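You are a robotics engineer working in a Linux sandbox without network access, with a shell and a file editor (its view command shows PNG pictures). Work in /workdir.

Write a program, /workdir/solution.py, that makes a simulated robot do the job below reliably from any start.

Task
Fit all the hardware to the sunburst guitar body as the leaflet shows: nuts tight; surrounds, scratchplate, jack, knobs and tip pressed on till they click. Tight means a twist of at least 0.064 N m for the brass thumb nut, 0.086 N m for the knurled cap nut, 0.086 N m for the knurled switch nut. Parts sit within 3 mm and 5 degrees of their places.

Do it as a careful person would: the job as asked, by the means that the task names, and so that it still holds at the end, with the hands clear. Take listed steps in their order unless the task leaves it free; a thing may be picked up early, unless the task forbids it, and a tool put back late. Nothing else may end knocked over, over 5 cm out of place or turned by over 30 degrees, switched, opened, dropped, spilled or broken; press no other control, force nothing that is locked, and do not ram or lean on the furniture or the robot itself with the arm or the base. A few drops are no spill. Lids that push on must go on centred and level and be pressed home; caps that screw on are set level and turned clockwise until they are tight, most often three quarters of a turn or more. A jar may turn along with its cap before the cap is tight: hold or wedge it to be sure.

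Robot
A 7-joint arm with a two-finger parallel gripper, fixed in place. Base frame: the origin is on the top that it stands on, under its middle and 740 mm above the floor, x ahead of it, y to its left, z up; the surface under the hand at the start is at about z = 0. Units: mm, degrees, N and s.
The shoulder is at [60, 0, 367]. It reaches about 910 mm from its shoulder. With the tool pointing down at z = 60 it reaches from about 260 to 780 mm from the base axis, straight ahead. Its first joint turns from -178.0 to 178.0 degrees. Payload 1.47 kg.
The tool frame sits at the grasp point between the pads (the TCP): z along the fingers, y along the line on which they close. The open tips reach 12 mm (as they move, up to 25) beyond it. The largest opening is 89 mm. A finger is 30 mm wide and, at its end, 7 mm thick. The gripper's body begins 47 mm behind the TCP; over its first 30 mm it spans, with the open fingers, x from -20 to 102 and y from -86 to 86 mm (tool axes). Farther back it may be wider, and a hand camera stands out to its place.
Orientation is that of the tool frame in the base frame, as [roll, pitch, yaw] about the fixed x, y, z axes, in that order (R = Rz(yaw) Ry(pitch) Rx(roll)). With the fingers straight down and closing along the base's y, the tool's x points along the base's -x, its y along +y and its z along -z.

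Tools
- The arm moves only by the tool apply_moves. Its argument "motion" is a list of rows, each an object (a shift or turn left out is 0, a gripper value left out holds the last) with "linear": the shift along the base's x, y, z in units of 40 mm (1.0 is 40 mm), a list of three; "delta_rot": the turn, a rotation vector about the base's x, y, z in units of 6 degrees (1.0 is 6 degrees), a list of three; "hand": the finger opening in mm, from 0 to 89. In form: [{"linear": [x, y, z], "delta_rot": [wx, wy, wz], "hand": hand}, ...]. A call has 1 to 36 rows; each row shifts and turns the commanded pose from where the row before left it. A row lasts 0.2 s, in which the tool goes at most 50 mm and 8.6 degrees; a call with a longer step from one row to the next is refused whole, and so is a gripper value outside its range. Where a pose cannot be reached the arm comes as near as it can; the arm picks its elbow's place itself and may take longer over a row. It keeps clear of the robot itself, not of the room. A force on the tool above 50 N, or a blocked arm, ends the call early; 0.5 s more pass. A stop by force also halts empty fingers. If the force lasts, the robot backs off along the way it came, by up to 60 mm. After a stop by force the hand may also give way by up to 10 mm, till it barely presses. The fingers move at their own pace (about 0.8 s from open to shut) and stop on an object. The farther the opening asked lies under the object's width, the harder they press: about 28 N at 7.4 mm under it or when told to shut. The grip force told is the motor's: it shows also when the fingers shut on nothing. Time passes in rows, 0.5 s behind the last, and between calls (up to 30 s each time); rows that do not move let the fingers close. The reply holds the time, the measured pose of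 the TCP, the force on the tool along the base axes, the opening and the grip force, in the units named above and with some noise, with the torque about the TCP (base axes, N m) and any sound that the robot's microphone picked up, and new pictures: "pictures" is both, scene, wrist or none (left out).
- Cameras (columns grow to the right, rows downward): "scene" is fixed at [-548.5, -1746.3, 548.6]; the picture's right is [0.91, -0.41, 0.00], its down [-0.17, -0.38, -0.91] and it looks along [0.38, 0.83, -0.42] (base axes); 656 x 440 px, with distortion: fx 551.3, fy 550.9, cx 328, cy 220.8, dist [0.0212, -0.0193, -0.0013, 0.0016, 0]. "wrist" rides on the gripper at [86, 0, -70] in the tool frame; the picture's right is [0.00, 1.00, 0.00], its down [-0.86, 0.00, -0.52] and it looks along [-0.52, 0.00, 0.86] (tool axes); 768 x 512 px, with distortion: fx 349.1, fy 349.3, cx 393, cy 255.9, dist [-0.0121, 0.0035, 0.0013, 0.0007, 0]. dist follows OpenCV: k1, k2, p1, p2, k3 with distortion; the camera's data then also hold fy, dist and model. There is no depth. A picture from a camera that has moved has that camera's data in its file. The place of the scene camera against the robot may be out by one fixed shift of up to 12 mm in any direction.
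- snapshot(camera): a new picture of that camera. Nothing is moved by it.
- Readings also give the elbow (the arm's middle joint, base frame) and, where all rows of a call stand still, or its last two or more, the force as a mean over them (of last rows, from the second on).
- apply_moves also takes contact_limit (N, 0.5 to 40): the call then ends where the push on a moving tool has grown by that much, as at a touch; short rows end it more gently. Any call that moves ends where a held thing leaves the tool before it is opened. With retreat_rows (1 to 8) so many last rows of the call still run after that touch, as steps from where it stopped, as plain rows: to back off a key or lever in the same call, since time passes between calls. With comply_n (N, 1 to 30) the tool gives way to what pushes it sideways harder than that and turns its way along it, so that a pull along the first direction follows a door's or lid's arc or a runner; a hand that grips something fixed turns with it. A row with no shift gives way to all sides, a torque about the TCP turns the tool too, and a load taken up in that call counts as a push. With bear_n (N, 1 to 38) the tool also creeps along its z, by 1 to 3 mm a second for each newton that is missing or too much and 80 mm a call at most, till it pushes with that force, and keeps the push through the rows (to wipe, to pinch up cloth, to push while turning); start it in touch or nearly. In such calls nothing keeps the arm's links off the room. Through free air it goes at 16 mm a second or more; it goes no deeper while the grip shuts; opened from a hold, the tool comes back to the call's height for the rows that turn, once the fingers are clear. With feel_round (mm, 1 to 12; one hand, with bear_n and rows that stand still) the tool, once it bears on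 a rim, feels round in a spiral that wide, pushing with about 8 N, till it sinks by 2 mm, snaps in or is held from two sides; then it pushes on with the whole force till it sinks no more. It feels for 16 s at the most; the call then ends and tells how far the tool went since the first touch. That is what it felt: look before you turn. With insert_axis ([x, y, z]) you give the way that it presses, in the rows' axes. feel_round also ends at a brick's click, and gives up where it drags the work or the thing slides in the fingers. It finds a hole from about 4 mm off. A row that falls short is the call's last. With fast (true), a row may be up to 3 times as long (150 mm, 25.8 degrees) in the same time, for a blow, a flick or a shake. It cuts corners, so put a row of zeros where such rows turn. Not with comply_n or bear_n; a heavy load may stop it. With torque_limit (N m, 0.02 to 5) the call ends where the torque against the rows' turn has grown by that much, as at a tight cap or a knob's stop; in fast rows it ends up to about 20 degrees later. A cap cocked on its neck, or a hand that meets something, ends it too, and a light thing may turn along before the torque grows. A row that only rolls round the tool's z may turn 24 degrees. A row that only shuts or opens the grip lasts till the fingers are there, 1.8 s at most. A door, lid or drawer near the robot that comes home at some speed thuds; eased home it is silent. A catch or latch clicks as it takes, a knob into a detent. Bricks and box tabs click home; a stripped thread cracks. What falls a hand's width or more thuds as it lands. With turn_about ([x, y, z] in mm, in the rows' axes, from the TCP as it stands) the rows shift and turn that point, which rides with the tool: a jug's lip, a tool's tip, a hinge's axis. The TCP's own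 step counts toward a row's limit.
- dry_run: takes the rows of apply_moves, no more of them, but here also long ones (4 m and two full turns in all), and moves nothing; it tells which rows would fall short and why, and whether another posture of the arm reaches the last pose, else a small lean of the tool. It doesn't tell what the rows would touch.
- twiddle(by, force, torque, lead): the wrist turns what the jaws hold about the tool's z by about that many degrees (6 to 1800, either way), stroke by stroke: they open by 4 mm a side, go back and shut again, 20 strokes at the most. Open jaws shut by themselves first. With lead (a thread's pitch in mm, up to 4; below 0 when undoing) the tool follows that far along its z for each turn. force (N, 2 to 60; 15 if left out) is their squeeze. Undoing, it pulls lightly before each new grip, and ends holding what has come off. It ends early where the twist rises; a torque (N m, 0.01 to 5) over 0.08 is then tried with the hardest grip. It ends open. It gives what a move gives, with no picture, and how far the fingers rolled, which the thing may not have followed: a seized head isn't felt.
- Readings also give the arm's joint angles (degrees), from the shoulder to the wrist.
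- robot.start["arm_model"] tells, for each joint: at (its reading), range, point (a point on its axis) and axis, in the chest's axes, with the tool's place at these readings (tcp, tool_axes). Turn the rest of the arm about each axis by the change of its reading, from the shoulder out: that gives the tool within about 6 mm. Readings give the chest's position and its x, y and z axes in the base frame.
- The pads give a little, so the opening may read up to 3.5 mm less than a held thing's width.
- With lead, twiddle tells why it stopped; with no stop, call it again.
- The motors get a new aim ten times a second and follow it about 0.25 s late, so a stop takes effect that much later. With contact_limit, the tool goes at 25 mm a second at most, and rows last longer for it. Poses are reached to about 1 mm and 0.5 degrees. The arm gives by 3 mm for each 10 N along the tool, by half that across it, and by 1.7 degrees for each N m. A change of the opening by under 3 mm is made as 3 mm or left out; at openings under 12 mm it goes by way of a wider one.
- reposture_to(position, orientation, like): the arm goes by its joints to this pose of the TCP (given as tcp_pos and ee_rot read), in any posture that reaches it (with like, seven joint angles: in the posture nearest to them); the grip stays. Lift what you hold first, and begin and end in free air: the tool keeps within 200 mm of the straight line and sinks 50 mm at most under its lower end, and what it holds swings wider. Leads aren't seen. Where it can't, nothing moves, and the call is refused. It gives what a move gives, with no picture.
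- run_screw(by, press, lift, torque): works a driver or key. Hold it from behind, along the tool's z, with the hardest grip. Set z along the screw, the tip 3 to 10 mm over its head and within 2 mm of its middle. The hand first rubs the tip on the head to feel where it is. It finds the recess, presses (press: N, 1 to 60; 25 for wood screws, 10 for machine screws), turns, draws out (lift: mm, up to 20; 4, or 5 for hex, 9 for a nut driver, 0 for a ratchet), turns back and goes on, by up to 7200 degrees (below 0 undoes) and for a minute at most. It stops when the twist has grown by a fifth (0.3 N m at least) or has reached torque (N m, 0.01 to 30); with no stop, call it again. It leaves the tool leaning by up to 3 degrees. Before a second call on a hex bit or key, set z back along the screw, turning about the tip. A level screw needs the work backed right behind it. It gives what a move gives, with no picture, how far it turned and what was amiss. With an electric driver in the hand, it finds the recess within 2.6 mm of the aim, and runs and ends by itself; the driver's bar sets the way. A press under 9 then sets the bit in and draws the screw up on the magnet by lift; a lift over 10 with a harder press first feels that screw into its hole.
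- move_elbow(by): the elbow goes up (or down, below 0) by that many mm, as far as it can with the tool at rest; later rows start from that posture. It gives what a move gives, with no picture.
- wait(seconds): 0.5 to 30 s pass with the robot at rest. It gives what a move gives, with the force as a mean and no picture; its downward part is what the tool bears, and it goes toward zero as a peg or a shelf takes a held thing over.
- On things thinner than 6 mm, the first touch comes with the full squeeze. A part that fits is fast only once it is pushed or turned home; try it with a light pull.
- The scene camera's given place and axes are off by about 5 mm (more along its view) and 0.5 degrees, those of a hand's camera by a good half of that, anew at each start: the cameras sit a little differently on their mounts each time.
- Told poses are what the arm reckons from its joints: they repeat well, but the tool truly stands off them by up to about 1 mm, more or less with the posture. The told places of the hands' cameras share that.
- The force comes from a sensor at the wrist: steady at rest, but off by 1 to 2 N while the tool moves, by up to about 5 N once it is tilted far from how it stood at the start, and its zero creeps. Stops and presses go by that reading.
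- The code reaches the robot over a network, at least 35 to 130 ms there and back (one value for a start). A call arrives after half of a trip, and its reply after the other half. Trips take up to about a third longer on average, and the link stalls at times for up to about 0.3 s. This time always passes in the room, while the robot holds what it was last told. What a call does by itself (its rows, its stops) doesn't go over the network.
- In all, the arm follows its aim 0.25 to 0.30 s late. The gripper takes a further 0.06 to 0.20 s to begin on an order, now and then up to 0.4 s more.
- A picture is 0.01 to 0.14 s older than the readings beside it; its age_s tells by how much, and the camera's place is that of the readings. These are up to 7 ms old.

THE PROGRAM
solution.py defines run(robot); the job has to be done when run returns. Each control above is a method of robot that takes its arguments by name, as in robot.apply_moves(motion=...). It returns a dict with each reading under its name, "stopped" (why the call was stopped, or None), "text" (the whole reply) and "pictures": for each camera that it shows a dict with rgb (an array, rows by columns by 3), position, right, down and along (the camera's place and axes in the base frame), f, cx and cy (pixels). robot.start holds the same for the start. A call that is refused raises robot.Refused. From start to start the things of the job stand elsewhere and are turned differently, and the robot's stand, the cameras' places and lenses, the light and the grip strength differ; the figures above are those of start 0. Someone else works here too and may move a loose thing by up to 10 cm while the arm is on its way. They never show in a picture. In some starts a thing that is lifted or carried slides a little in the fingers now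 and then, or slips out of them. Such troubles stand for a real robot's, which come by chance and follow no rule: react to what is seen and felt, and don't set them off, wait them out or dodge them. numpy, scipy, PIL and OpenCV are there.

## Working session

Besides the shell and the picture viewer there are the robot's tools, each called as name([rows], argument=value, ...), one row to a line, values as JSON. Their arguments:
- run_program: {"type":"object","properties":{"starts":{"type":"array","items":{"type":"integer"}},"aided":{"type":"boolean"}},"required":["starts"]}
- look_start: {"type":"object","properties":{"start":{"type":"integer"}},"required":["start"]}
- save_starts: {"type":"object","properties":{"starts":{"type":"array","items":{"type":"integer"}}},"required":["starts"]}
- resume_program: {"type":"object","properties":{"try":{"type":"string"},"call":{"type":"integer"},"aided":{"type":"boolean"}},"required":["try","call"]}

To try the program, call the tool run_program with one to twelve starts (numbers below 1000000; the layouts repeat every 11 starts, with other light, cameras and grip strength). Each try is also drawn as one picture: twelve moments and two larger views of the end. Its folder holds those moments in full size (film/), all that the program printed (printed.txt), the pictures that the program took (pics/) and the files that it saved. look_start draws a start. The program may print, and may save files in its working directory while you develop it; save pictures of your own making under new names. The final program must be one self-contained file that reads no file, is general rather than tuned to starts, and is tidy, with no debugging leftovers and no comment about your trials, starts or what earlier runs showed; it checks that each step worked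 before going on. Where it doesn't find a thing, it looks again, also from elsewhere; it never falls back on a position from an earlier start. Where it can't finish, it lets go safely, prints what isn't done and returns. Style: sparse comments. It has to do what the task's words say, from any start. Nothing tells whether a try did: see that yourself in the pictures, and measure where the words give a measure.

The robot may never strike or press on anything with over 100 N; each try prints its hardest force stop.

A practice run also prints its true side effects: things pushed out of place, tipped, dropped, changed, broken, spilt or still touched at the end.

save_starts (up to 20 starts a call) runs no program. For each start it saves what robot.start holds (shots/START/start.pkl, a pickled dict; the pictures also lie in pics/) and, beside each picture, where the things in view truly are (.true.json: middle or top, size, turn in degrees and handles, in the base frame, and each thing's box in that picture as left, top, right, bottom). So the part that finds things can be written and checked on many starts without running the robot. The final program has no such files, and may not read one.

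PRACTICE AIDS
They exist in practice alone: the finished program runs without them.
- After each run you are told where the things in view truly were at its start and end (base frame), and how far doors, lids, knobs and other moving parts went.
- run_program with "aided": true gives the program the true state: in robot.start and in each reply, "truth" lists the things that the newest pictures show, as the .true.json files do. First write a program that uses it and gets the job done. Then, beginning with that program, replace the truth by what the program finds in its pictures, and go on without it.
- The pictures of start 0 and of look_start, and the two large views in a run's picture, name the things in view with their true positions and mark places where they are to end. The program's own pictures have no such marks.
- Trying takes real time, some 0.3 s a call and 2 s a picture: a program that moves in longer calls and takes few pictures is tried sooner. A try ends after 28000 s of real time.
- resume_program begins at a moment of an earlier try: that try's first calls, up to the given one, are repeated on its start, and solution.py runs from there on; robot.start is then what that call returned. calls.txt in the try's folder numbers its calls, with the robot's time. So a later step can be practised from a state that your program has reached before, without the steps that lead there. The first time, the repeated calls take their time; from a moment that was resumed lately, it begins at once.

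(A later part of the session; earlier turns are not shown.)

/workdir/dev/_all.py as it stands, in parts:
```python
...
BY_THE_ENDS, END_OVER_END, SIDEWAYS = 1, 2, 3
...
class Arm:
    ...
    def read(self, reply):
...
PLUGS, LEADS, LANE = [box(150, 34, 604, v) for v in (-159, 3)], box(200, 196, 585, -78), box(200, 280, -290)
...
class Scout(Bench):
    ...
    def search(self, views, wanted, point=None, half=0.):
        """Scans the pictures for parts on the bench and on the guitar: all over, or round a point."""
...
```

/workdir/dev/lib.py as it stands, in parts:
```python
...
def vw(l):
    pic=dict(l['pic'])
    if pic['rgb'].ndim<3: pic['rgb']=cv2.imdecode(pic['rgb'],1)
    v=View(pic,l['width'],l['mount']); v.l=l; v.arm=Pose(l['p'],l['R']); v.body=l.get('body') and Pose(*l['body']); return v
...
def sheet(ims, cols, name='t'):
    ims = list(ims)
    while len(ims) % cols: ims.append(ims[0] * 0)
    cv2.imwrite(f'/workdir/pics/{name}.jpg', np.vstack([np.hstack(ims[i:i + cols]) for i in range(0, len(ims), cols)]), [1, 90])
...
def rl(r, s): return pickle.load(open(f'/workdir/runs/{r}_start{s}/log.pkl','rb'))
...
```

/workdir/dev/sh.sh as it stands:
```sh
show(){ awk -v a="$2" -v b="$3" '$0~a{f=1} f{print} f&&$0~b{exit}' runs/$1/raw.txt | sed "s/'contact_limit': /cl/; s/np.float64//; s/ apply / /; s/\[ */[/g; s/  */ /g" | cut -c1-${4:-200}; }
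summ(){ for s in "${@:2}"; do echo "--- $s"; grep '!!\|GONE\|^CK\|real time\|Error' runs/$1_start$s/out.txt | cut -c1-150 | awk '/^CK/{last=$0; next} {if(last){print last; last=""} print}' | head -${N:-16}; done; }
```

```bash
cd /workdir; . dev/sh.sh; sed -n '140,236p' runs/034_start42/out.txt | grep -v '^CK' | cut -c1-150
```

```text
  lay [ 409.9 -370.8    6.9] t0
  inspect v189 nickel pickup  [-261.3   96.9   12.7] t0 s0.49 [true-est [0.1 0.2 0.3] t0]
  take nickel pickup lean 0>0 roll -78 bite 8.2 w38.0 miss [0.4 0.  0.3]
  lay [ 510.1 -270.3   14.5] t0
  spot_guitar [-89.1  -2.8  45. ] 0.2
  drag -90 True dragged -89.0
  inspect v196 nickel pickup  [ 510.3 -269.6   12.7] t0 s0.41 [true-est [ 0.3 -1.   0.3] t0]
  take nickel pickup lean 0>0 roll -90 bite 6.5 w38.0 miss [-0.1  0.   0.3]
  aim v198 held [ 0.3 -0.4 41.4] t0.1 s0.59 [true-est [0.4 0.3 0.2] t0] body [-88.9  -3. ] 0.31 s0.64
  aim v199 held [ 0.6 -0.4 41.1] t0.2 s0.63 [true-est [ 0.5  0.7 -0.3] t0] body [-89.1  -2.9] 0.35 s0.66
  aim v200 held [ 0.8 -0.2 40.9] t0.2 s0.59 [true-est [-0.1 -0.4 -0.6] t0] body [-88.9  -2.8] 0.31 s0.64
  aim v201 held [ 0.7 -0.5 40.6] t0.3 s0.63 [true-est [-0.3 -0.1 -0.5] t1] body [-89.   -3.1] 0.36 s0.64
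  aim v202 held [ 0.7 -0.3 40.5] t0.2 s0.58 [true-est [ 0.3 -0.1 -0.7] t1] body [-89.   -3.1] 0.32 s0.65
  aim v203 held [ 0.8 -0.3 40.5] t0.4 s0.63 [true-est [-0.   0.2 -0.8] t1] body [-89.   -2.9] 0.34 s0.68
  !! insert t2407 v203: the nickel pickup does not go onto its seat
  lay [ 510.4 -270.3   14. ] t0
  spot_guitar [-89.1  -2.6  45. ] 0.2
== nickel pickup
  inspect v208 nickel pickup  [ 510.9 -269.6   12.7] t0 s0.42 [true-est [-0.3 -1.   0.3] t0]
  take nickel pickup lean 0>0 roll -89 bite 6.5 w38.0 miss [0.  0.  0.2]
  aim v210 held [ 0.7 -0.6 41.9] t0.3 s0.25 [true-est [-0.1  0.6 -2.6] t0] body [-89.   -3.1] 0.33 s0.66
  aim v211 held [ 1.9 -0.6 43.1] t0.8 s0.59 [true-est [ 0.6 -0.6 -1.9] t1] body [-89.2  -2.8] 0.38 s0.63
  aim v212 held [ 1.5 -0.4 43.4] t0.2 s0.65 [true-est [ 0.2  0.2 -1. ] t1] body [-89.  -3.] 0.34 s0.67
  aim v213 held [ 1.2 -0.1 43.2] t0.3 s0.67 [true-est [-0.   0.  -0.8] t0] body [-88.9  -3.1] 0.38 s0.64
  aim v214 held [ 1.1 -0.3 43.3] t0.2 s0.66 [true-est [-0.2  0.2 -0.9] t0] body [-88.8  -3. ] 0.34 s0.65
  aim v215 held [ 1.4 -0.3 43.2] t0.2 s0.64 [true-est [ 0.1  0.1 -0.3] t0] body [-89.   -2.7] 0.35 s0.65
  !! insert t2533 v215: the nickel pickup does not go onto its seat
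  lay [ 510.2 -269.5   14.1] t0
  spot_guitar [-89.   -2.7  45. ] 0.2
== nickel pickup
  inspect v220 nickel pickup  [ 510.3 -269.1   12.7] t0 s0.42 [true-est [ 0.3 -1.4  0.3] t0]
  take nickel pickup lean 0>0 roll 90 bite 6.5 w38.0 miss [0.  0.  0.2]
  aim v222 held [-0.3 -0.5 41.3] t0.0 s0.57 [true-est [ 0.9  0.8 -0. ] t0] body [-89.  -3.] 0.36 s0.66
  aim v223 held [ 0.3 -0.1 41.1] t0.1 s0.65 [true-est [ 0.8  0.2 -0.2] t0] body [-89.   -2.8] 0.37 s0.66
  aim v224 held [ 0.3 -0.4 40.8] t3.8 s0.65 [true-est [-0.3  0.1 -0.1] t4] body [-89.   -2.8] 0.35 s0.67
  aim v225 held [ 0.6 -0.3 40.6] t0.2 s0.62 [true-est [ 0.   0.2 -1.2] t0] body [-89.1  -2.9] 0.39 s0.64
  insert off [ 0.8 -0.8  1.4] F[-0.9 -0.2  4.1] clicks 0
  gap v226 1.1 [true-est [ 0.5 -0.3  0.3] t0]
== surround
  inspect v229 surround  [ 410.3 -370.     4. ] t0 s0.64 [true-est [-0.3 -0.7  0. ] t0]
  take surround lean 0>0 roll -90 bite 6.0 w46.1 miss [ 0.3  0.  -0.3]
  aim v231 held [ 0.7 -0.3 23.8] t0.5 s0.55 [true-est [ 0.7 -0.4 -1. ] t0] body [-89.7  -2.6] 0.18 s0.47
  aim v232 held [ 1.1 -0.3 23.8] t0.2 s0.67 [true-est [-0.1 -0.  -0.7] t0] body [-89.6  -2.5] 0.17 s0.39
  insert off [0.2 0.1 2. ] F[ 0.1  0.  -0.9] clicks 0
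  press clicks 1 stages [(4, 9.5, 0), (16, 11.0, 0), (27, 8.3, 1)]
  gap v233 0.3 [true-est [-0.1  0.5  0. ] t0]
== surround
  inspect v236 surround  [-377.8   46.9    4. ] t0 s0.69 [true-est [-0.2  0.4  0. ] t0]
  take surround lean 0>0 roll -6 bite 6.0 w46.1 miss [ 0.5  0.  -1.3]
  aim v238 held [ 0.4 -0.3 23.7] t0.1 s0.57 [true-est [ 0.6 -0.3 -1. ] t0] body [-89.4  -2.8] 0.22 s0.63
  aim v239 held [ 0.8 -0.6 23.6] t0.1 s0.70 [true-est [ 0.6 -0.6 -1.4] t0] body [-90.1  -2.9] 0.36 s0.54
  aim v240 held [ 1.2 -0.3 23.6] t0.4 s0.58 [true-est [ 0.5 -1.5 -0.6] t0] body [-89.4  -2.6] 0.25 s0.63
  aim v241 held [ 0.9 -0.3 23.7] t0.2 s0.70 [true-est [-0.2 -0.8 -1.4] t0] body [-89.6  -2.8] 0.32 s0.57
  aim v242 held [ 0.8 -0.4 23.7] t0.1 s0.56 [true-est [ 0.5 -0.8 -1.3] t0] body [-89.5  -2.8] 0.26 s0.63
  aim v243 held [ 1. -0. 24.] t0.1 s0.71 [true-est [ 0.1 -1.1 -0.6] t0] body [-89.3  -2.7] 0.27 s0.58
  !! insert t2770 v243: the surround does not go onto its seat
  lay [ 450.6 -290.8    4.7] t0
  spot_guitar [-88.9  -2.6  45. ] 0.2
== surround
  inspect v248 surround  [ 450. -291.    4.] t0 s0.63 [true-est [-0.2 -0.6  0. ] t0]
  take surround lean 0>0 roll -89 bite 6.0 w46.1 miss [0.2 0.  0.7]
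  aim v250 held [ 0.8 -0.5 24.9] t0.3 s0.56 [true-est [ 0.7  0.2 -0.5] t0] body [-89.6  -3. ] 0.21 s0.63
  aim v251 held [ 1.1 -0.1 24.7] t0.3 s0.72 [true-est [-0.3 -0.6 -0.8] t0] body [-89.5  -2.6] 0.27 s0.58
  aim v252 held [ 1.  -0.3 24.5] t0.2 s0.58 [true-est [ 0.6 -0.7 -0.8] t1] body [-89.6  -3. ] 0.22 s0.64
  aim v253 held [ 1.2 -0.4 24.6] t0.2 s0.73 [true-est [ 0.6 -0.8 -1.6] t0] body [-89.8  -2.7] 0.27 s0.54
  aim v254 held [ 1.4 -0.7 24.5] t0.4 s0.59 [true-est [ 0.1 -0.7 -1.2] t0] body [-89.9  -2.9] 0.25 s0.63
  aim v255 held [ 1.  -0.5 24.5] t0.4 s0.72 [true-est [ 0.2 -0.2 -1.2] t0] body [-89.7  -2.9] 0.34 s0.58
  !! insert t2863 v255: the surround does not go onto its seat
  lay [ 450.1 -290.3    5.2] t0
  spot_guitar [-89.   -2.8  45. ] 0.2
== surround
  inspect v260 surround  [ 450.5 -290.1    4. ] t0 s0.67 [true-est [-0.  -0.8  0. ] t0]
  take surround lean 0>0 roll 90 bite 6.0 w46.1 miss [-0.   0.  -0.3]
  aim v262 held [ 0.4 -0.6 24.1] t0.2 s0.54 [true-est [ 0.6 -0.7 -0.7] t0] body [-89.6  -2.9] 0.24 s0.65
  aim v263 held [ 0.4 -0.3 23.8] t0.1 s0.71 [true-est [ 0.2  0.2 -0.4] t0] body [-89.5  -2.7] 0.26 s0.59
  aim v264 held [ 0.5 -0.2 23.7] t0.2 s0.57 [true-est [ 0.4 -0.2 -1. ] t0] body [-89.3  -2.9] 0.23 s0.63
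  aim v265 held [ 0.6 -0.5 23.6] t0.3 s0.71 [true-est [-0.3 -0.5 -1.2] t1] body [-89.6  -2.7] 0.34 s0.56
  aim v266 held [ 0.7 -0.2 23.7] t0.2 s0.56 [true-est [ 0.3 -1.  -0.5] t1] body [-89.3  -2.7] 0.22 s0.64
  aim v267 held [ 0.4 -0.6 23.6] t0.4 s0.71 [true-est [ 0.7 -0.9 -1.1] t0] body [-89.8  -2.9] 0.36 s0.55
  !! insert t2953 v267: the surround does not go onto its seat
  lay [ 450.3 -290.3    4.9] t0
  spot_guitar [-88.9  -2.7  45. ] 0.2
== surround
  inspect v272 surround  [ 450.7 -290.3    4. ] t0 s0.64 [true-est [-0.3 -0.6  0. ] t0]
  take surround lean 0>0 roll -90 bite 6.0 w46.1 miss [-0.   0.   0.6]
  aim v274 held [ 1.5 -0.1 25.8] t0.0 s0.59 [true-est [ 0.4 -0.2 -1.9] t0] body [-89.4  -2.8] 0.23 s0.63
  aim v275 held [ 1.7 -0.2 26.2] t0.1 s0.73 [true-est [ 0.2 -0.7 -1.6] t0] body [-89.6  -2.9] 0.29 s0.57
  aim v276 held [ 1.9 -0.6 26.1] t0.1 s0.60 [true-est [ 0.6 -0.7 -0.7] t0] body [-89.6  -2.7] 0.23 s0.63
  aim v277 held [ 2.1 -0.1 26.3] t0.0 s0.74 [true-est [-0.4 -0.5 -0.7] t0] body [-89.4  -2.7] 0.33 s0.58
  !! leave t3036 v277: the part has left the fingers
  spot_guitar [-88.9  -2.7  45. ] 0.2
  look_about v283 [ 0.2 -1.6  0. ] missing []
== surround
  !! drag t3064 v283: the fingers have no room at the surround
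  spot_guitar [-89.1  -2.7  45. ] 0.2
```

```bash
cd /workdir; . dev/sh.sh; show 034_start42 't234[5-9]' 't2385' 215 | grep -v pictures | head -24; echo; show 034_start42 't272[0-9]' 't2760' 215 | grep -v pictures | head -24; cat dev/lib.py | head -60
```

```text
## inspect v196 nickel pickup [510.3 -269.6 12.7] t0 s0.41 [true-est [0.3 -1. 0.3] t0]
896 t2347 1 47.0 -> [596.9 -271.7 40.3] [179.9 -1.2 10.5] F [-0.3 0.3 -2. ] Mz -0.02 w 46.8 [-52 12 2 154 3 14 -63]
897 t2351 repos 0 -> [598.8 -269.3 51.2] [180. 0.1 -139.3] F [-0.5 0.3 -1.9] Mz -0.02 w 46.8 [-50 10 0 153 0 17 90]
899 t2354 10 [-0.1 0.1 -45.5] {cl6.0} -> [598.5 -269.1 5.3] [-180. 0.1 -138.7] F [-0.6 0.3 -1.9] Mz -0.02 w 46.8 [-49 20 0 152 0 8 89]
900 t2356 5 [0. -0.1 -8.7] {cl4.0} -> [598.9 -269.4 -3.1] [179.8 -0.1 -139. ] F [-0.5 0.2 -1.6] Mz -0.03 w 46.8 [-49 22 0 151 0 7 90]
901 t2358 1 30.0 -> [598.9 -269.1 -3.1] [179.8 -0.1 -139. ] F [-0.2 0.1 -1.9] Mz -0.02 w 38.0 [-49 22 0 151 0 7 90]
902 t2360 11 [0. 0. 54.7] {cl8} -> [598.1 -269.4 52.3] [179.8 -0.1 -139. ] F [-0.4 0.4 -3.2] Mz -0.03 w 38.0 [-48 9 -1 153 0 18 90]
## take nickel pickup lean 0>0 roll -90 bite 6.5 w38.0 miss [-0.1 0. 0.3]
903 t2363 repos 0 -> [447. 94.5 335.5] [179.9 0. 14.8] F [-0.4 0.4 -3.2] Mz -0.03 w 38.0 [14 -17 0 126 0 71 0]
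904 t2365 repos 0 -> [89.7 -0.5 95.3] [180. 0.1 45.3] F [-0.5 -0.1 -3.2] Mz -0.02 w 38.0 [76 -11 3 166 2 25 32]
## aim v198 held [0.3 -0.4 41.4] t0.1 s0.59 [true-est [0.4 0.3 0.2] t0] body [-88.9 -3. ] 0.31 s0.64
906 t2368 8 [0.3 -0.7 -38.1] {cl8} -> [90.2 0.1 61.7] [180. -0.1 45.2] F [-0.1 0.5 -1.4] Mz -0.02 w 38.0 stopped in row 8: CONTACT [75 -2 4 166 0 16 33]
## aim v199 held [0.6 -0.4 41.1] t0.2 s0.63 [true-est [0.5 0.7 -0.3] t0] body [-89.1 -2.9] 0.35 s0.66
908 t2370 4 [-0.4 -0.2 -15.6] {cl6} -> [90.7 -0.3 61.7] [180. 0. 45.2] F [-0.6 -0.5 -0.3] Mz 0.0 w 38.0 stopped in row 2: CONTACT [75 -2 4 166 0 16 33]
909 t2372 7 [0. 0. 33.9] {cl8} -> [90.5 -0.4 95.1] [180. -0.1 45.2] F [-0.4 0.3 -3.1] Mz -0.02 w 38.0 [75 -11 4 166 2 25 32]
## aim v200 held [0.8 -0.2 40.9] t0.2 s0.59 [true-est [-0.1 -0.4 -0.6] t0] body [-88.9 -2.8] 0.31 s0.64
911 t2376 8 [-0.4 0.2 -37.9] {cl8} -> [90.7 0.2 61.4] [-179.7 0.4 45.3] F [-0.1 0.3 -1.5] Mz -0.02 w 38.0 stopped in row 8: CONTACT [74 -2 4 166 2 16 32]
## aim v201 held [0.7 -0.5 40.6] t0.3 s0.63 [true-est [-0.3 -0.1 -0.5] t1] body [-89. -3.1] 0.36 s0.64
913 t2378 4 [-0.8 -0.3 -15.8] {cl6} -> [90.8 0.3 61.4] [-179.8 0.4 45.3] F [-0.3 -0.1 -1.1] Mz -0.02 w 38.0 stopped in row 2: CONTACT [74 -2 5 166 2 16 32]
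914 t2380 7 [0. 0. 34.2] {cl8} -> [90.7 -0.5 95.7] [-179.8 0.4 45.3] F [-0.3 0.5 -3. ] Mz -0.01 w 38.0 [74 -11 5 166 3 26 31]
## aim v202 held [0.7 -0.3 40.5] t0.2 s0.58 [true-est [0.3 -0.1 -0.7] t1] body [-89. -3.1] 0.32 s0.65
916 t2383 8 [-0.3 0.2 -39. ] {cl8} -> [90.3 0.6 61.2] [179.9 0. 45.2] F [-0.1 0.6 -1. ] Mz -0.01 w 38.0 stopped in row 8: CONTACT [73 -2 6 166 0 16 33]
## aim v203 held [0.8 -0.3 40.5] t0.4 s0.63 [true-est [-0. 0.2 -0.8] t1] body [-89. -2.9] 0.34 s0.68
918 t2385 4 [0.1 0.8 -15.1] {cl6} -> [89.9 -0.3 46.1] [-179.8 0.5 45.2] F [-0.5 0.4 -3. ] Mz -0.02 w 38.0 [72 3 6 165 1 12 33]

1060 t2721 repos 0 -> [-289.9 48.1 100.6] [-180. -1.2 47.4] F [-0.4 0.3 -1.8] Mz -0.03 w 54.7 [94 40 16 93 -15 49 69]
1061 reposture_to REFUSED it found no way there; nothing moved
1062 t2722 repos 0 -> [-290.3 48.5 171. ] [-179.9 -1.3 47.5] F [-0.3 -0.1 -1.5] Mz -0.03 w 54.7 [93 34 18 90 -13 57 68]
1063 reposture_to REFUSED it found no way there; nothing moved
1064 t2724 repos 0 -> [-288.4 50.5 104.3] [-180. 0.3 100.6] F [-0.3 0.2 -1.8] Mz -0.02 w 54.7 [108 39 -1 92 1 50 6]
1065 t2725 repos 0 -> [-289.1 50.9 35. ] [-180. 0. 100.6] F [-0.1 0. -1.8] Mz -0.03 w 54.7 [107 47 0 92 0 42 6]
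1067 t2729 10 [-0.4 -0. -45.9] {cl6.0} -> [-288.8 50.6 -10.9] [-179.9 -0.1 100.6] F [-0.4 0.1 -1.8] Mz -0.03 w 54.7 [107 52 0 90 0 38 6]
1068 t2730 5 [-0.3 -0. -9.4] {cl4.0} -> [-288.8 49.7 -21.6] [-179.9 0. 100.6] F [-0.1 0.1 -1.9] Mz -0.04 w 54.7 [107 54 0 90 0 37 6]
1069 t2732 1 38.0 -> [-289.5 49.9 -19.9] [179.8 0.2 100.6] F [-0.4 -0.3 1. ] Mz 0.0 w 46.1 [107 54 0 89 0 37 7]
1070 t2735 11 [0. 0. 54.6] {cl8} -> [-288.7 49.9 34.3] [179.9 0.2 100.7] F [-0.2 0.3 -1.9] Mz -0.02 w 46.1 [106 47 0 91 -1 42 7]
## take surround lean 0>0 roll -6 bite 6.0 w46.1 miss [0.5 0. -1.3]
1071 t2736 repos 0 -> [-288.1 51. 104.5] [179.9 0.2 100.6] F [0.1 0.1 -1.7] Mz -0.03 w 46.1 [108 39 -1 92 1 49 6]
1072 t2738 repos 0 -> [-289.9 48.7 170.8] [180. -0.9 47.6] F [-0.3 0.3 -1.8] Mz -0.03 w 46.1 [93 34 18 90 -13 57 68]
1073 t2740 repos 0 -> [90.2 -0.2 109.9] [180. -0.1 45.2] F [-0.5 0. -2.1] Mz -0.03 w 46.1 [79 -14 0 166 0 29 34]
## aim v238 held [0.4 -0.3 23.7] t0.1 s0.57 [true-est [0.6 -0.3 -1. ] t0] body [-89.4 -2.8] 0.22 s0.63
1075 t2745 13 [-0.2 0.1 -60. ] {cl8} -> [90.8 -0.3 49.9] [179.9 0. 45.2] F [-0.4 0. -2. ] Mz -0.03 w 46.1 [78 2 0 166 0 13 34]
## aim v239 held [0.8 -0.6 23.6] t0.1 s0.70 [true-est [0.6 -0.6 -1.4] t0] body [-90.1 -2.9] 0.36 s0.54
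1077 t2747 3 [-0.9 0.5 -11.4] {cl6} -> [90.2 -0.5 43.3] [180. -0.1 45.2] F [-0.5 0. -0.8] Mz -0.04 w 46.1 stopped in row 3: CONTACT [78 4 1 166 -1 11 34]
1078 t2750 14 [0. 0. 66.4] {cl8} -> [90.8 -0.6 108.3] [-179.7 0.2 45.2] F [-0.2 0.2 -2. ] Mz -0.03 w 46.1 [77 -14 2 165 2 29 32]
## aim v240 held [1.2 -0.3 23.6] t0.4 s0.58 [true-est [0.5 -1.5 -0.6] t0] body [-89.4 -2.6] 0.25 s0.63
1080 t2754 12 [-0.3 -0.5 -58.6] {cl8} -> [89.9 -0.4 49.9] [179.9 -0.1 45.2] F [-0.5 0. -1.9] Mz -0.03 w 46.1 [76 2 3 166 -1 13 34]
## aim v241 held [0.9 -0.3 23.7] t0.2 s0.70 [true-est [-0.2 -0.8 -1.4] t0] body [-89.6 -2.8] 0.32 s0.57
1082 t2757 3 [-0.2 -0.5 -11.4] {cl6} -> [90.2 -0.9 42.9] [-180. -0.1 45.2] F [-0.4 -0.4 -0.5] Mz -0.03 w 46.1 stopped in row 3: CONTACT [76 4 3 166 -1 11 34]
1083 t2760 14 [0. 0. 66.8] {cl8} -> [90.4 -1.4 109.8] [179.9 -0.1 45.2] F [-0.3 0. -2. ] Mz -0.04 w 46.1 [76 -14 4 166 2 29 32]
import glob, pickle, json, time, os
_src = ''.join(open(f).read() for f in sorted(glob.glob('/workdir/src/*.py')))
_src=_src.replace('self.spacing, solids = spacing, list(solids)','self.solids=solids; self.spacing, solids = spacing, list(solids); self._h=hollows; self._l=list(lines)+([(cone[1],circle(cone[3]))] if cone else [])')
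open('/workdir/dev/_all.py','w').write(_src)
exec(compile(_src, '/workdir/dev/_all.py', 'exec'))
def load(path, mount=np.zeros(6)):
    L = pickle.load(open(path, 'rb'))
    return L, [View(l['pic'], l.get('width', 88.8), mount) for l in L]
def vw(l):
    pic=dict(l['pic'])
    if pic['rgb'].ndim<3: pic['rgb']=cv2.imdecode(pic['rgb'],1)
    v=View(pic,l['width'],l['mount']); v.l=l; v.arm=Pose(l['p'],l['R']); v.body=l.get('body') and Pose(*l['body']); return v
def rlog(r): return pickle.load(open(glob.glob(f'/workdir/runs/{r}*/log.pkl')[0],'rb'))
def crop(view, centre, half_mm, size=300, items=(), label=''):
    uv = view.project(centre); k = size / 2 / (half_mm * view.scale(centre))
    M = np.array([[k, 0, size / 2 - k * uv[0]], [0, k, size / 2 - k * uv[1]]])
    im = cv2.warpAffine(view.rgb[:, :, ::-1].copy(), M, (size, size), flags=cv2.INTER_CUBIC)
    for it in items:
        _, px, _, _ = view.outline(it[0], it[1])
        for p in px @ M[:, :2].T + M[:, 2]:
            cv2.circle(im, (int(p[0] * 16), int(p[1] * 16)), 12, it[2] if len(it) > 2 else (0, 255, 0), -1, cv2.LINE_AA, 4)
    if label: cv2.putText(im, label, (3, 14), 0, .45, (0, 255, 255), 1, cv2.LINE_AA)
    return im
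def sheet(ims, cols, name='t'):
    ims = list(ims)
    while len(ims) % cols: ims.append(ims[0] * 0)
    cv2.imwrite(f'/workdir/pics/{name}.jpg', np.vstack([np.hstack(ims[i:i + cols]) for i in range(0, len(ims), cols)]), [1, 90])
np.set_printoptions(suppress=True, precision=2, linewidth=170)
def loadG(path):
    L, V = load(path); m, p, R = L[0]['G']
    for v in V: v.calibrate(m)
    return L, V, Pose(p, R)
def mosaic(V, G, ur, vr, z, cell, grid=100):
    P = plane(G, ur, vr, z - TOP, cell); best = np.zeros(P.shape[:2]); im = np.zeros(P.shape, 'u1')
    for v in V:
        px = v.project(P); d = v.pose.p - P; w = np.minimum(v.clearance(px) / 10, 1) * (d[..., 2] / np.linalg.norm(d, axis=-1)) ** 2 / d[..., 2]
        m = w > best; im[m] = v.sample(px, v.rgb)[m]; best[m] = w[m]
    im = im[::-1, :, ::-1].copy()
    for u in range(math.ceil(ur[0] / grid) * grid, ur[1], grid):
        for w in range(math.ceil(vr[0] / grid) * grid, vr[1], grid):
            c = (int((u - ur[0]) / cell), int((vr[1] - w) / cell)); cv2.circle(im, c, 1, (0, 255, 0), -1)
            if w < vr[0] + grid: cv2.putText(im, str(u), c, 0, .4, (0, 255, 0))
            if u < ur[0] + grid: cv2.putText(im, str(w), c, 0, .4, (0, 255, 0))
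    return im
exec(open('/workdir/dev/common.py').read())
def rims(shape, pose, views, span=3):
    "per rim: outward offset and height offset suggested by the pictures"
    hol = [(z, o) for z0, z1, o in shape._h for z in (z0, z1)]
    for kind, z, o in [('s', z, o) for z0, z1, o in shape.solids for z in (z0, z1)] + [('h',) + h for h in hol] + [('l',) + l for l in shape._l]:
        p, t = resample(o, 1.); p = np.c_[p, np.full(len(p), z)]; n = np.c_[t[:, 1], -t[:, 0], 0 * t[:, 0]]; t = np.c_[t, 0 * t[:, 0]]
        A, b, w = [], [], []
        for v in views:
            way = unit(pose.local(v.pose.p) - p); seen = ~shape.holds(p[:, None] + way[:, None] * shape.MARCH[:, None]).any(1)
            px = v.project(pose(p)); seen &= v.clearance(px) > 2
            if seen.sum() < 3: continue
            nn = unit(v.project(pose(p + .1 * t)) - px)[:, ::-1] * [1, -1]
            off, wo = v.match(px[seen], nn[seen], span)
            A.append(np.c_[((v.project(pose(p + n)) - px) * nn).sum(1), ((v.project(pose(p + Z)) - px) * nn).sum(1)][seen]); b.append(off); w.append(wo)
        if not A: continue
        A, b, w = np.vstack(A), np.concatenate(b), np.concatenate(w); x = np.zeros(2)
```

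```bash
cd /workdir; cat > /tmp/v1.py <<'E'
exec(open('/workdir/dev/lib.py').read())
L=rl('034',42)
ims=[cv2.resize(vw(L[i]).rgb[:,:,::-1],(600,400),interpolation=cv2.INTER_AREA) for i in (199,239,283,299)]
sheet(ims,2)
E
python3 /tmp/v1.py
```

```text
(no output)
```

View /workdir/pics/t.jpg

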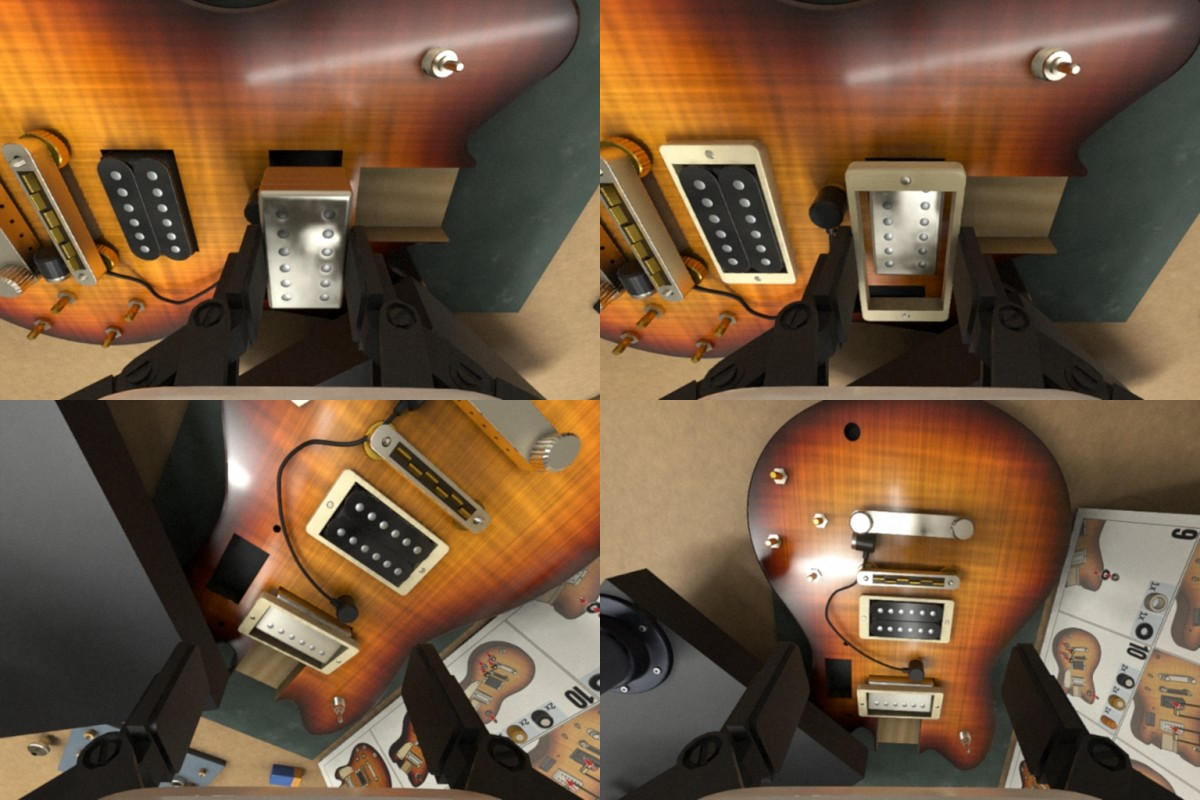

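```bash
cd /workdir; cat > /tmp/v1.py <<'E'
exec(open('/workdir/dev/lib.py').read())
L=rl('034',42)
ims=[cv2.resize(vw(L[i]).rgb[:,:,::-1],(600,400),interpolation=cv2.INTER_AREA) for i in (50,54,56,57)]
sheet(ims,2)
E
python3 /tmp/v1.py; . dev/sh.sh; show 034_start42 't47[0-9]' 't480' 215 | head -8
```

```text
162 t470 5 [0.1 -0.1 -9. ] {cl4.0} -> [449. -228.9 -19. ] [-180. 0.1 -44.8] F [0. -0.2 -0.6] Mz 0.0 w 28.4 [-42 22 0 162 1 -3 2]
163 t472 1 11.5 -> [449.2 -228.8 -18.9] [-180. 0.1 -44.8] F [-0.1 -0.1 -0.6] Mz -0.01 w 19.3 [-42 22 0 162 1 -3 2]
164 t474 11 [0. 0. 54.6] {cl8} -> [448.4 -228.8 35.3] [-180. 0.1 -44.8] F [-0.1 0.1 -0.7] Mz 0.0 w 19.3 [-40 6 -2 165 1 9 2]
## take thumb nut lean 0>0 roll -3 bite 4.8 w19.3 miss [0.1 0. 0.3]
165 t476 repos 0 -> [425.1 0.3 110.1] [179.7 -0.3 -3.7] F [-0.6 -2.5 -1. ] Mz 0.0 w 11.5 heard: thud ; stopped: the held thing left the tool [2 -1 -4 152 -1 29 2]
## !! insert t476 v46: the part has left the fingers
166 t478 1 89.0 -> [425.9 -1.5 108.7] [179.8 -0.2 -3.9] F [0. 0. -0.8] Mz -0.01 w 88.7 [2 -1 -4 152 0 29 2]
167 t480 repos 0 -> [-17.6 17. 158.7] [179.9 -11.2 36.6] F [-0.2 0.2 -0.8] Mz -0.01 w 88.7 [82 -23 1 165 -14 32 58]
```

View /workdir/pics/t.jpg

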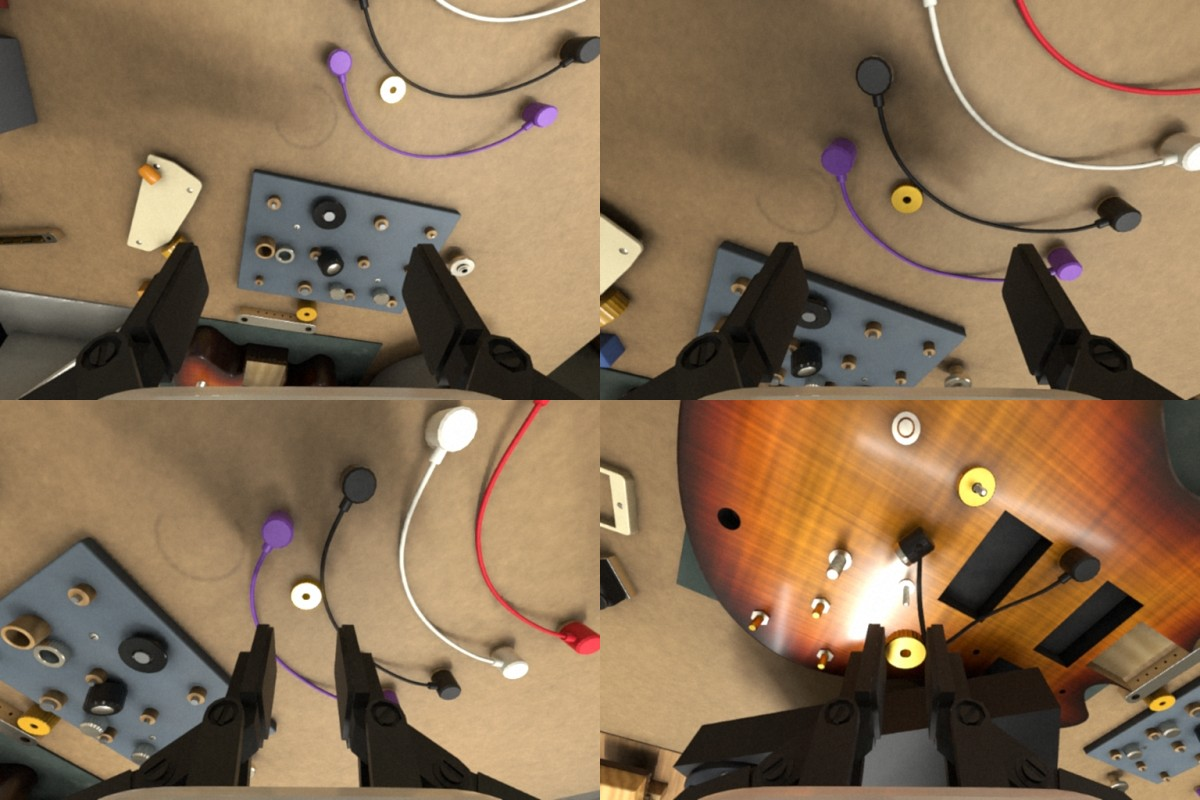

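```bash
cd /workdir
cat > /tmp/r2.py <<'E'
import re,numpy as np
D=[]
for s in (35,41):
    T=[float(l.split()[1]) for l in open(f'/workdir/runs/034_start{s}/calls.txt') if l[0].isdigit()]
    R=[l for l in open(f'/workdir/runs/034_start{s}/raw.txt') if not l.startswith('##') and 'REFUSED' not in l and l[0].isdigit()]
    Q=[np.array(re.search(r'\[([-\d\s]+)\]\s*$',l).group(1).split(),float) for l in R]
    print(len(T),len(R))
    for i in range(1,min(len(R),len(T))):
        if ' repos ' in R[i]: D.append((np.abs(Q[i]-Q[i-1]).max(),T[i]-T[i-1]))
D=np.array(D)
for a,b in ((0,4),(4,8),(8,14),(14,22),(22,35),(35,55),(55,80),(80,120),(120,300)):
    m=(D[:,0]>=a)&(D[:,0]<b)
    if m.any(): print(a,b,m.sum(),np.percentile(D[m,1],[0,25,50]).round(1))
E
python3 /tmp/r2.py; . dev/sh.sh; sed -n '36,62p' runs/034_start35/out.txt | grep -v '^CK' | cut -c1-140; sed -n '68,76p;104,116p' runs/034_start41/out.txt | grep -v '^CK' | cut -c1-140;  show 034_start41 't143[5-9]' 't1449' 200 | tail -7
```

```text
1057 1057
1147 1147
0 4 6 [0.8 0.8 0.9]
4 8 4 [0.9 1.  1. ]
8 14 31 [1.  1.  1.1]
14 22 45 [1.  1.1 1.2]
22 35 68 [1.2 1.3 1.5]
35 55 70 [1.5 1.7 1.8]
55 80 189 [1.9 2.1 2.1]
80 120 87 [2.4 2.6 2.8]
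120 300 59 [3.2 3.4 3.7]
  inspect v65 bridge  [324.  236.9   8.8] t0 s0.52 [true-est [-2.1  4.9 -1.8] t0]
  take bridge lean 0>0 roll -133 bite 8.5 w12.8 miss [-0.3  0.  -0. ]
  aim v67 held [-0.2 -1.2 26.4] t0.1 s0.56 [true-est [ 2.1 -6.1 -2.1] t1] body [-0.7  0.4] 0.17 s0.62
  aim v68 held [ 0.3 -1.4 26.3] t0.2 s0.59 [true-est [ 2.1 -6.4 -1.8] t1] body [-0.6  0.5] 0.14 s0.60
  aim v69 held [-0.2 -1.2 26.1] t0.3 s0.56 [true-est [ 1.7 -6.  -1.9] t0] body [-0.8  0.6] 0.14 s0.66
  aim v70 held [-0.2 -1.3 25.8] t0.7 s0.58 [true-est [ 2.2 -6.5 -2.4] t1] body [-0.8  0.6] 0.15 s0.61
  aim v71 held [-0.1 -1.1 25.7] t0.2 s0.54 [true-est [ 1.6 -5.9 -1.4] t1] body [-0.8  0.7] 0.11 s0.65
  aim v72 held [-0.3 -1.2 25.5] t0.2 s0.54 [true-est [ 1.4 -5.7 -2. ] t1] body [-0.6  0.6] 0.16 s0.59
  !! insert t863 v72: the bridge does not go onto its seat
  lay [ -50.6 -270.5    8.2] t0
  spot_guitar [ 0.   0.2 45. ] 0.1
== bridge
  inspect v77 bridge  [ -51.7 -263.3    5.2] t0 s0.57 [true-est [1.2 0.  1.8] t0]
  take bridge lean 0>0 roll -89 bite 8.5 w12.8 miss [0.  0.  0.1]
  aim v79 held [-0.  -0.9 26.7] t0.4 s0.70 [true-est [1.2 0.7 1.1] t0] body [-0.6  0.5] 0.18 s0.63
  aim v80 held [ 0.3 -0.9 26.7] t0.2 s0.71 [true-est [1.6 0.1 1.1] t0] body [-0.5  0.5] 0.14 s0.57
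  insert off [0.1 0.1 0.3] F[ 0.1 -0.2  0.1] clicks 0
  gap v81 0.2 [true-est [1.8 0.1 1.8] t0]
== cap nut
  inspect v84 cap nut  [394.7 -80.8  15.9] t0 s0.55 [true-est [ 0.7 -1.1  0.1] t0]
  take cap nut lean 0>0 roll -57 bite 7.5 w17.7 miss [-0.4  0.  -0.6]
  !! aim t966 v86: the cap nut has turned in the fingers
  lay [ -90.  -230.2    5.9] t0
  spot_guitar [-0.3  0.1 45. ] 0.1
== cap nut
  inspect v91 cap nut  [ -89.8 -230.5    5.9] t0 s0.48 [true-est [0.7 0.6 0.1] t0]
  take black pickup lean 0>0 roll -78 bite 7.5 w38.0 miss [-0.1  0.  -0.1]
  aim v95 held [-1.1  0.4 41.3] t0.1 s0.27 [true-est [-0.7  1.1 -3.4] t0] body [ 0.7 -1. ] 0.10 s0.61
  aim v96 held [-1.   0.7 41.3] t0.1 s0.25 [true-est [-0.6  1.2 -3.8] t0] body [ 0.6 -0.9] 0.10 s0.55
  !! leave t1447 v96: the black pickup is stuck
  spot_guitar [ 0.4 -2.1 45. ] 0.0
  look_about v102 [ 1. -3.  0.] missing []
== black pickup
  inspect v105 black pickup  [ 0.4 -1.7 41.9] t0 s0.44 [true-est [-0.3  0.3  0.1] t0]
  take black pickup lean 0>0 roll -30 bite 6.2 w38.0 miss [0.1 0.  0.1]
== surround
  inspect v133 surround  [-271. -112.    4.] t0 s0.68 [true-est [0.2 0.3 0. ] t0]
  take surround lean 0>0 roll -50 bite 6.0 w46.0 miss [-0.1  0.  -0.1]
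  aim v135 held [-1.4 -0.2 24. ] t0.2 s0.38 [true-est [ 0.2  1.8 -5.7] t0] body [69.1 -0.3] 0.61 s0.54
  aim v136 held [-1.5 -0.3 23.8] t0.3 s0.38 [true-est [ 0.4  1.4 -4.8] t0] body [68.6 -0.4] 0.70 s0.48
  aim v137 held [-1.4 -0.4 23.9] t0.1 s0.38 [true-est [-0.3  1.6 -5.7] t0] body [69.1 -0.5] 0.64 s0.55
  aim v138 held [-1.3 -0.5 23.7] t0.1 s0.37 [true-est [ 0.2  1.4 -5.2] t0] body [68.5 -0.4] 0.70 s0.51
  aim v139 held [-1.4 -0.6 23.6] t0.1 s0.38 [true-est [ 0.   1.4 -5.6] t0] body [68.6 -0.8] 0.66 s0.54
  aim v140 held [-0.9 -0.5 23.8] t0.1 s0.37 [true-est [ 0.3  0.3 -5.5] t0] body [68.8 -0.3] 0.66 s0.51
  !! insert t1776 v140: the surround does not go onto its seat
  lay [ 450.2 -270.4    9.5] t0
  spot_guitar [69.  -1.1 45. ] 0.6
== surround
```

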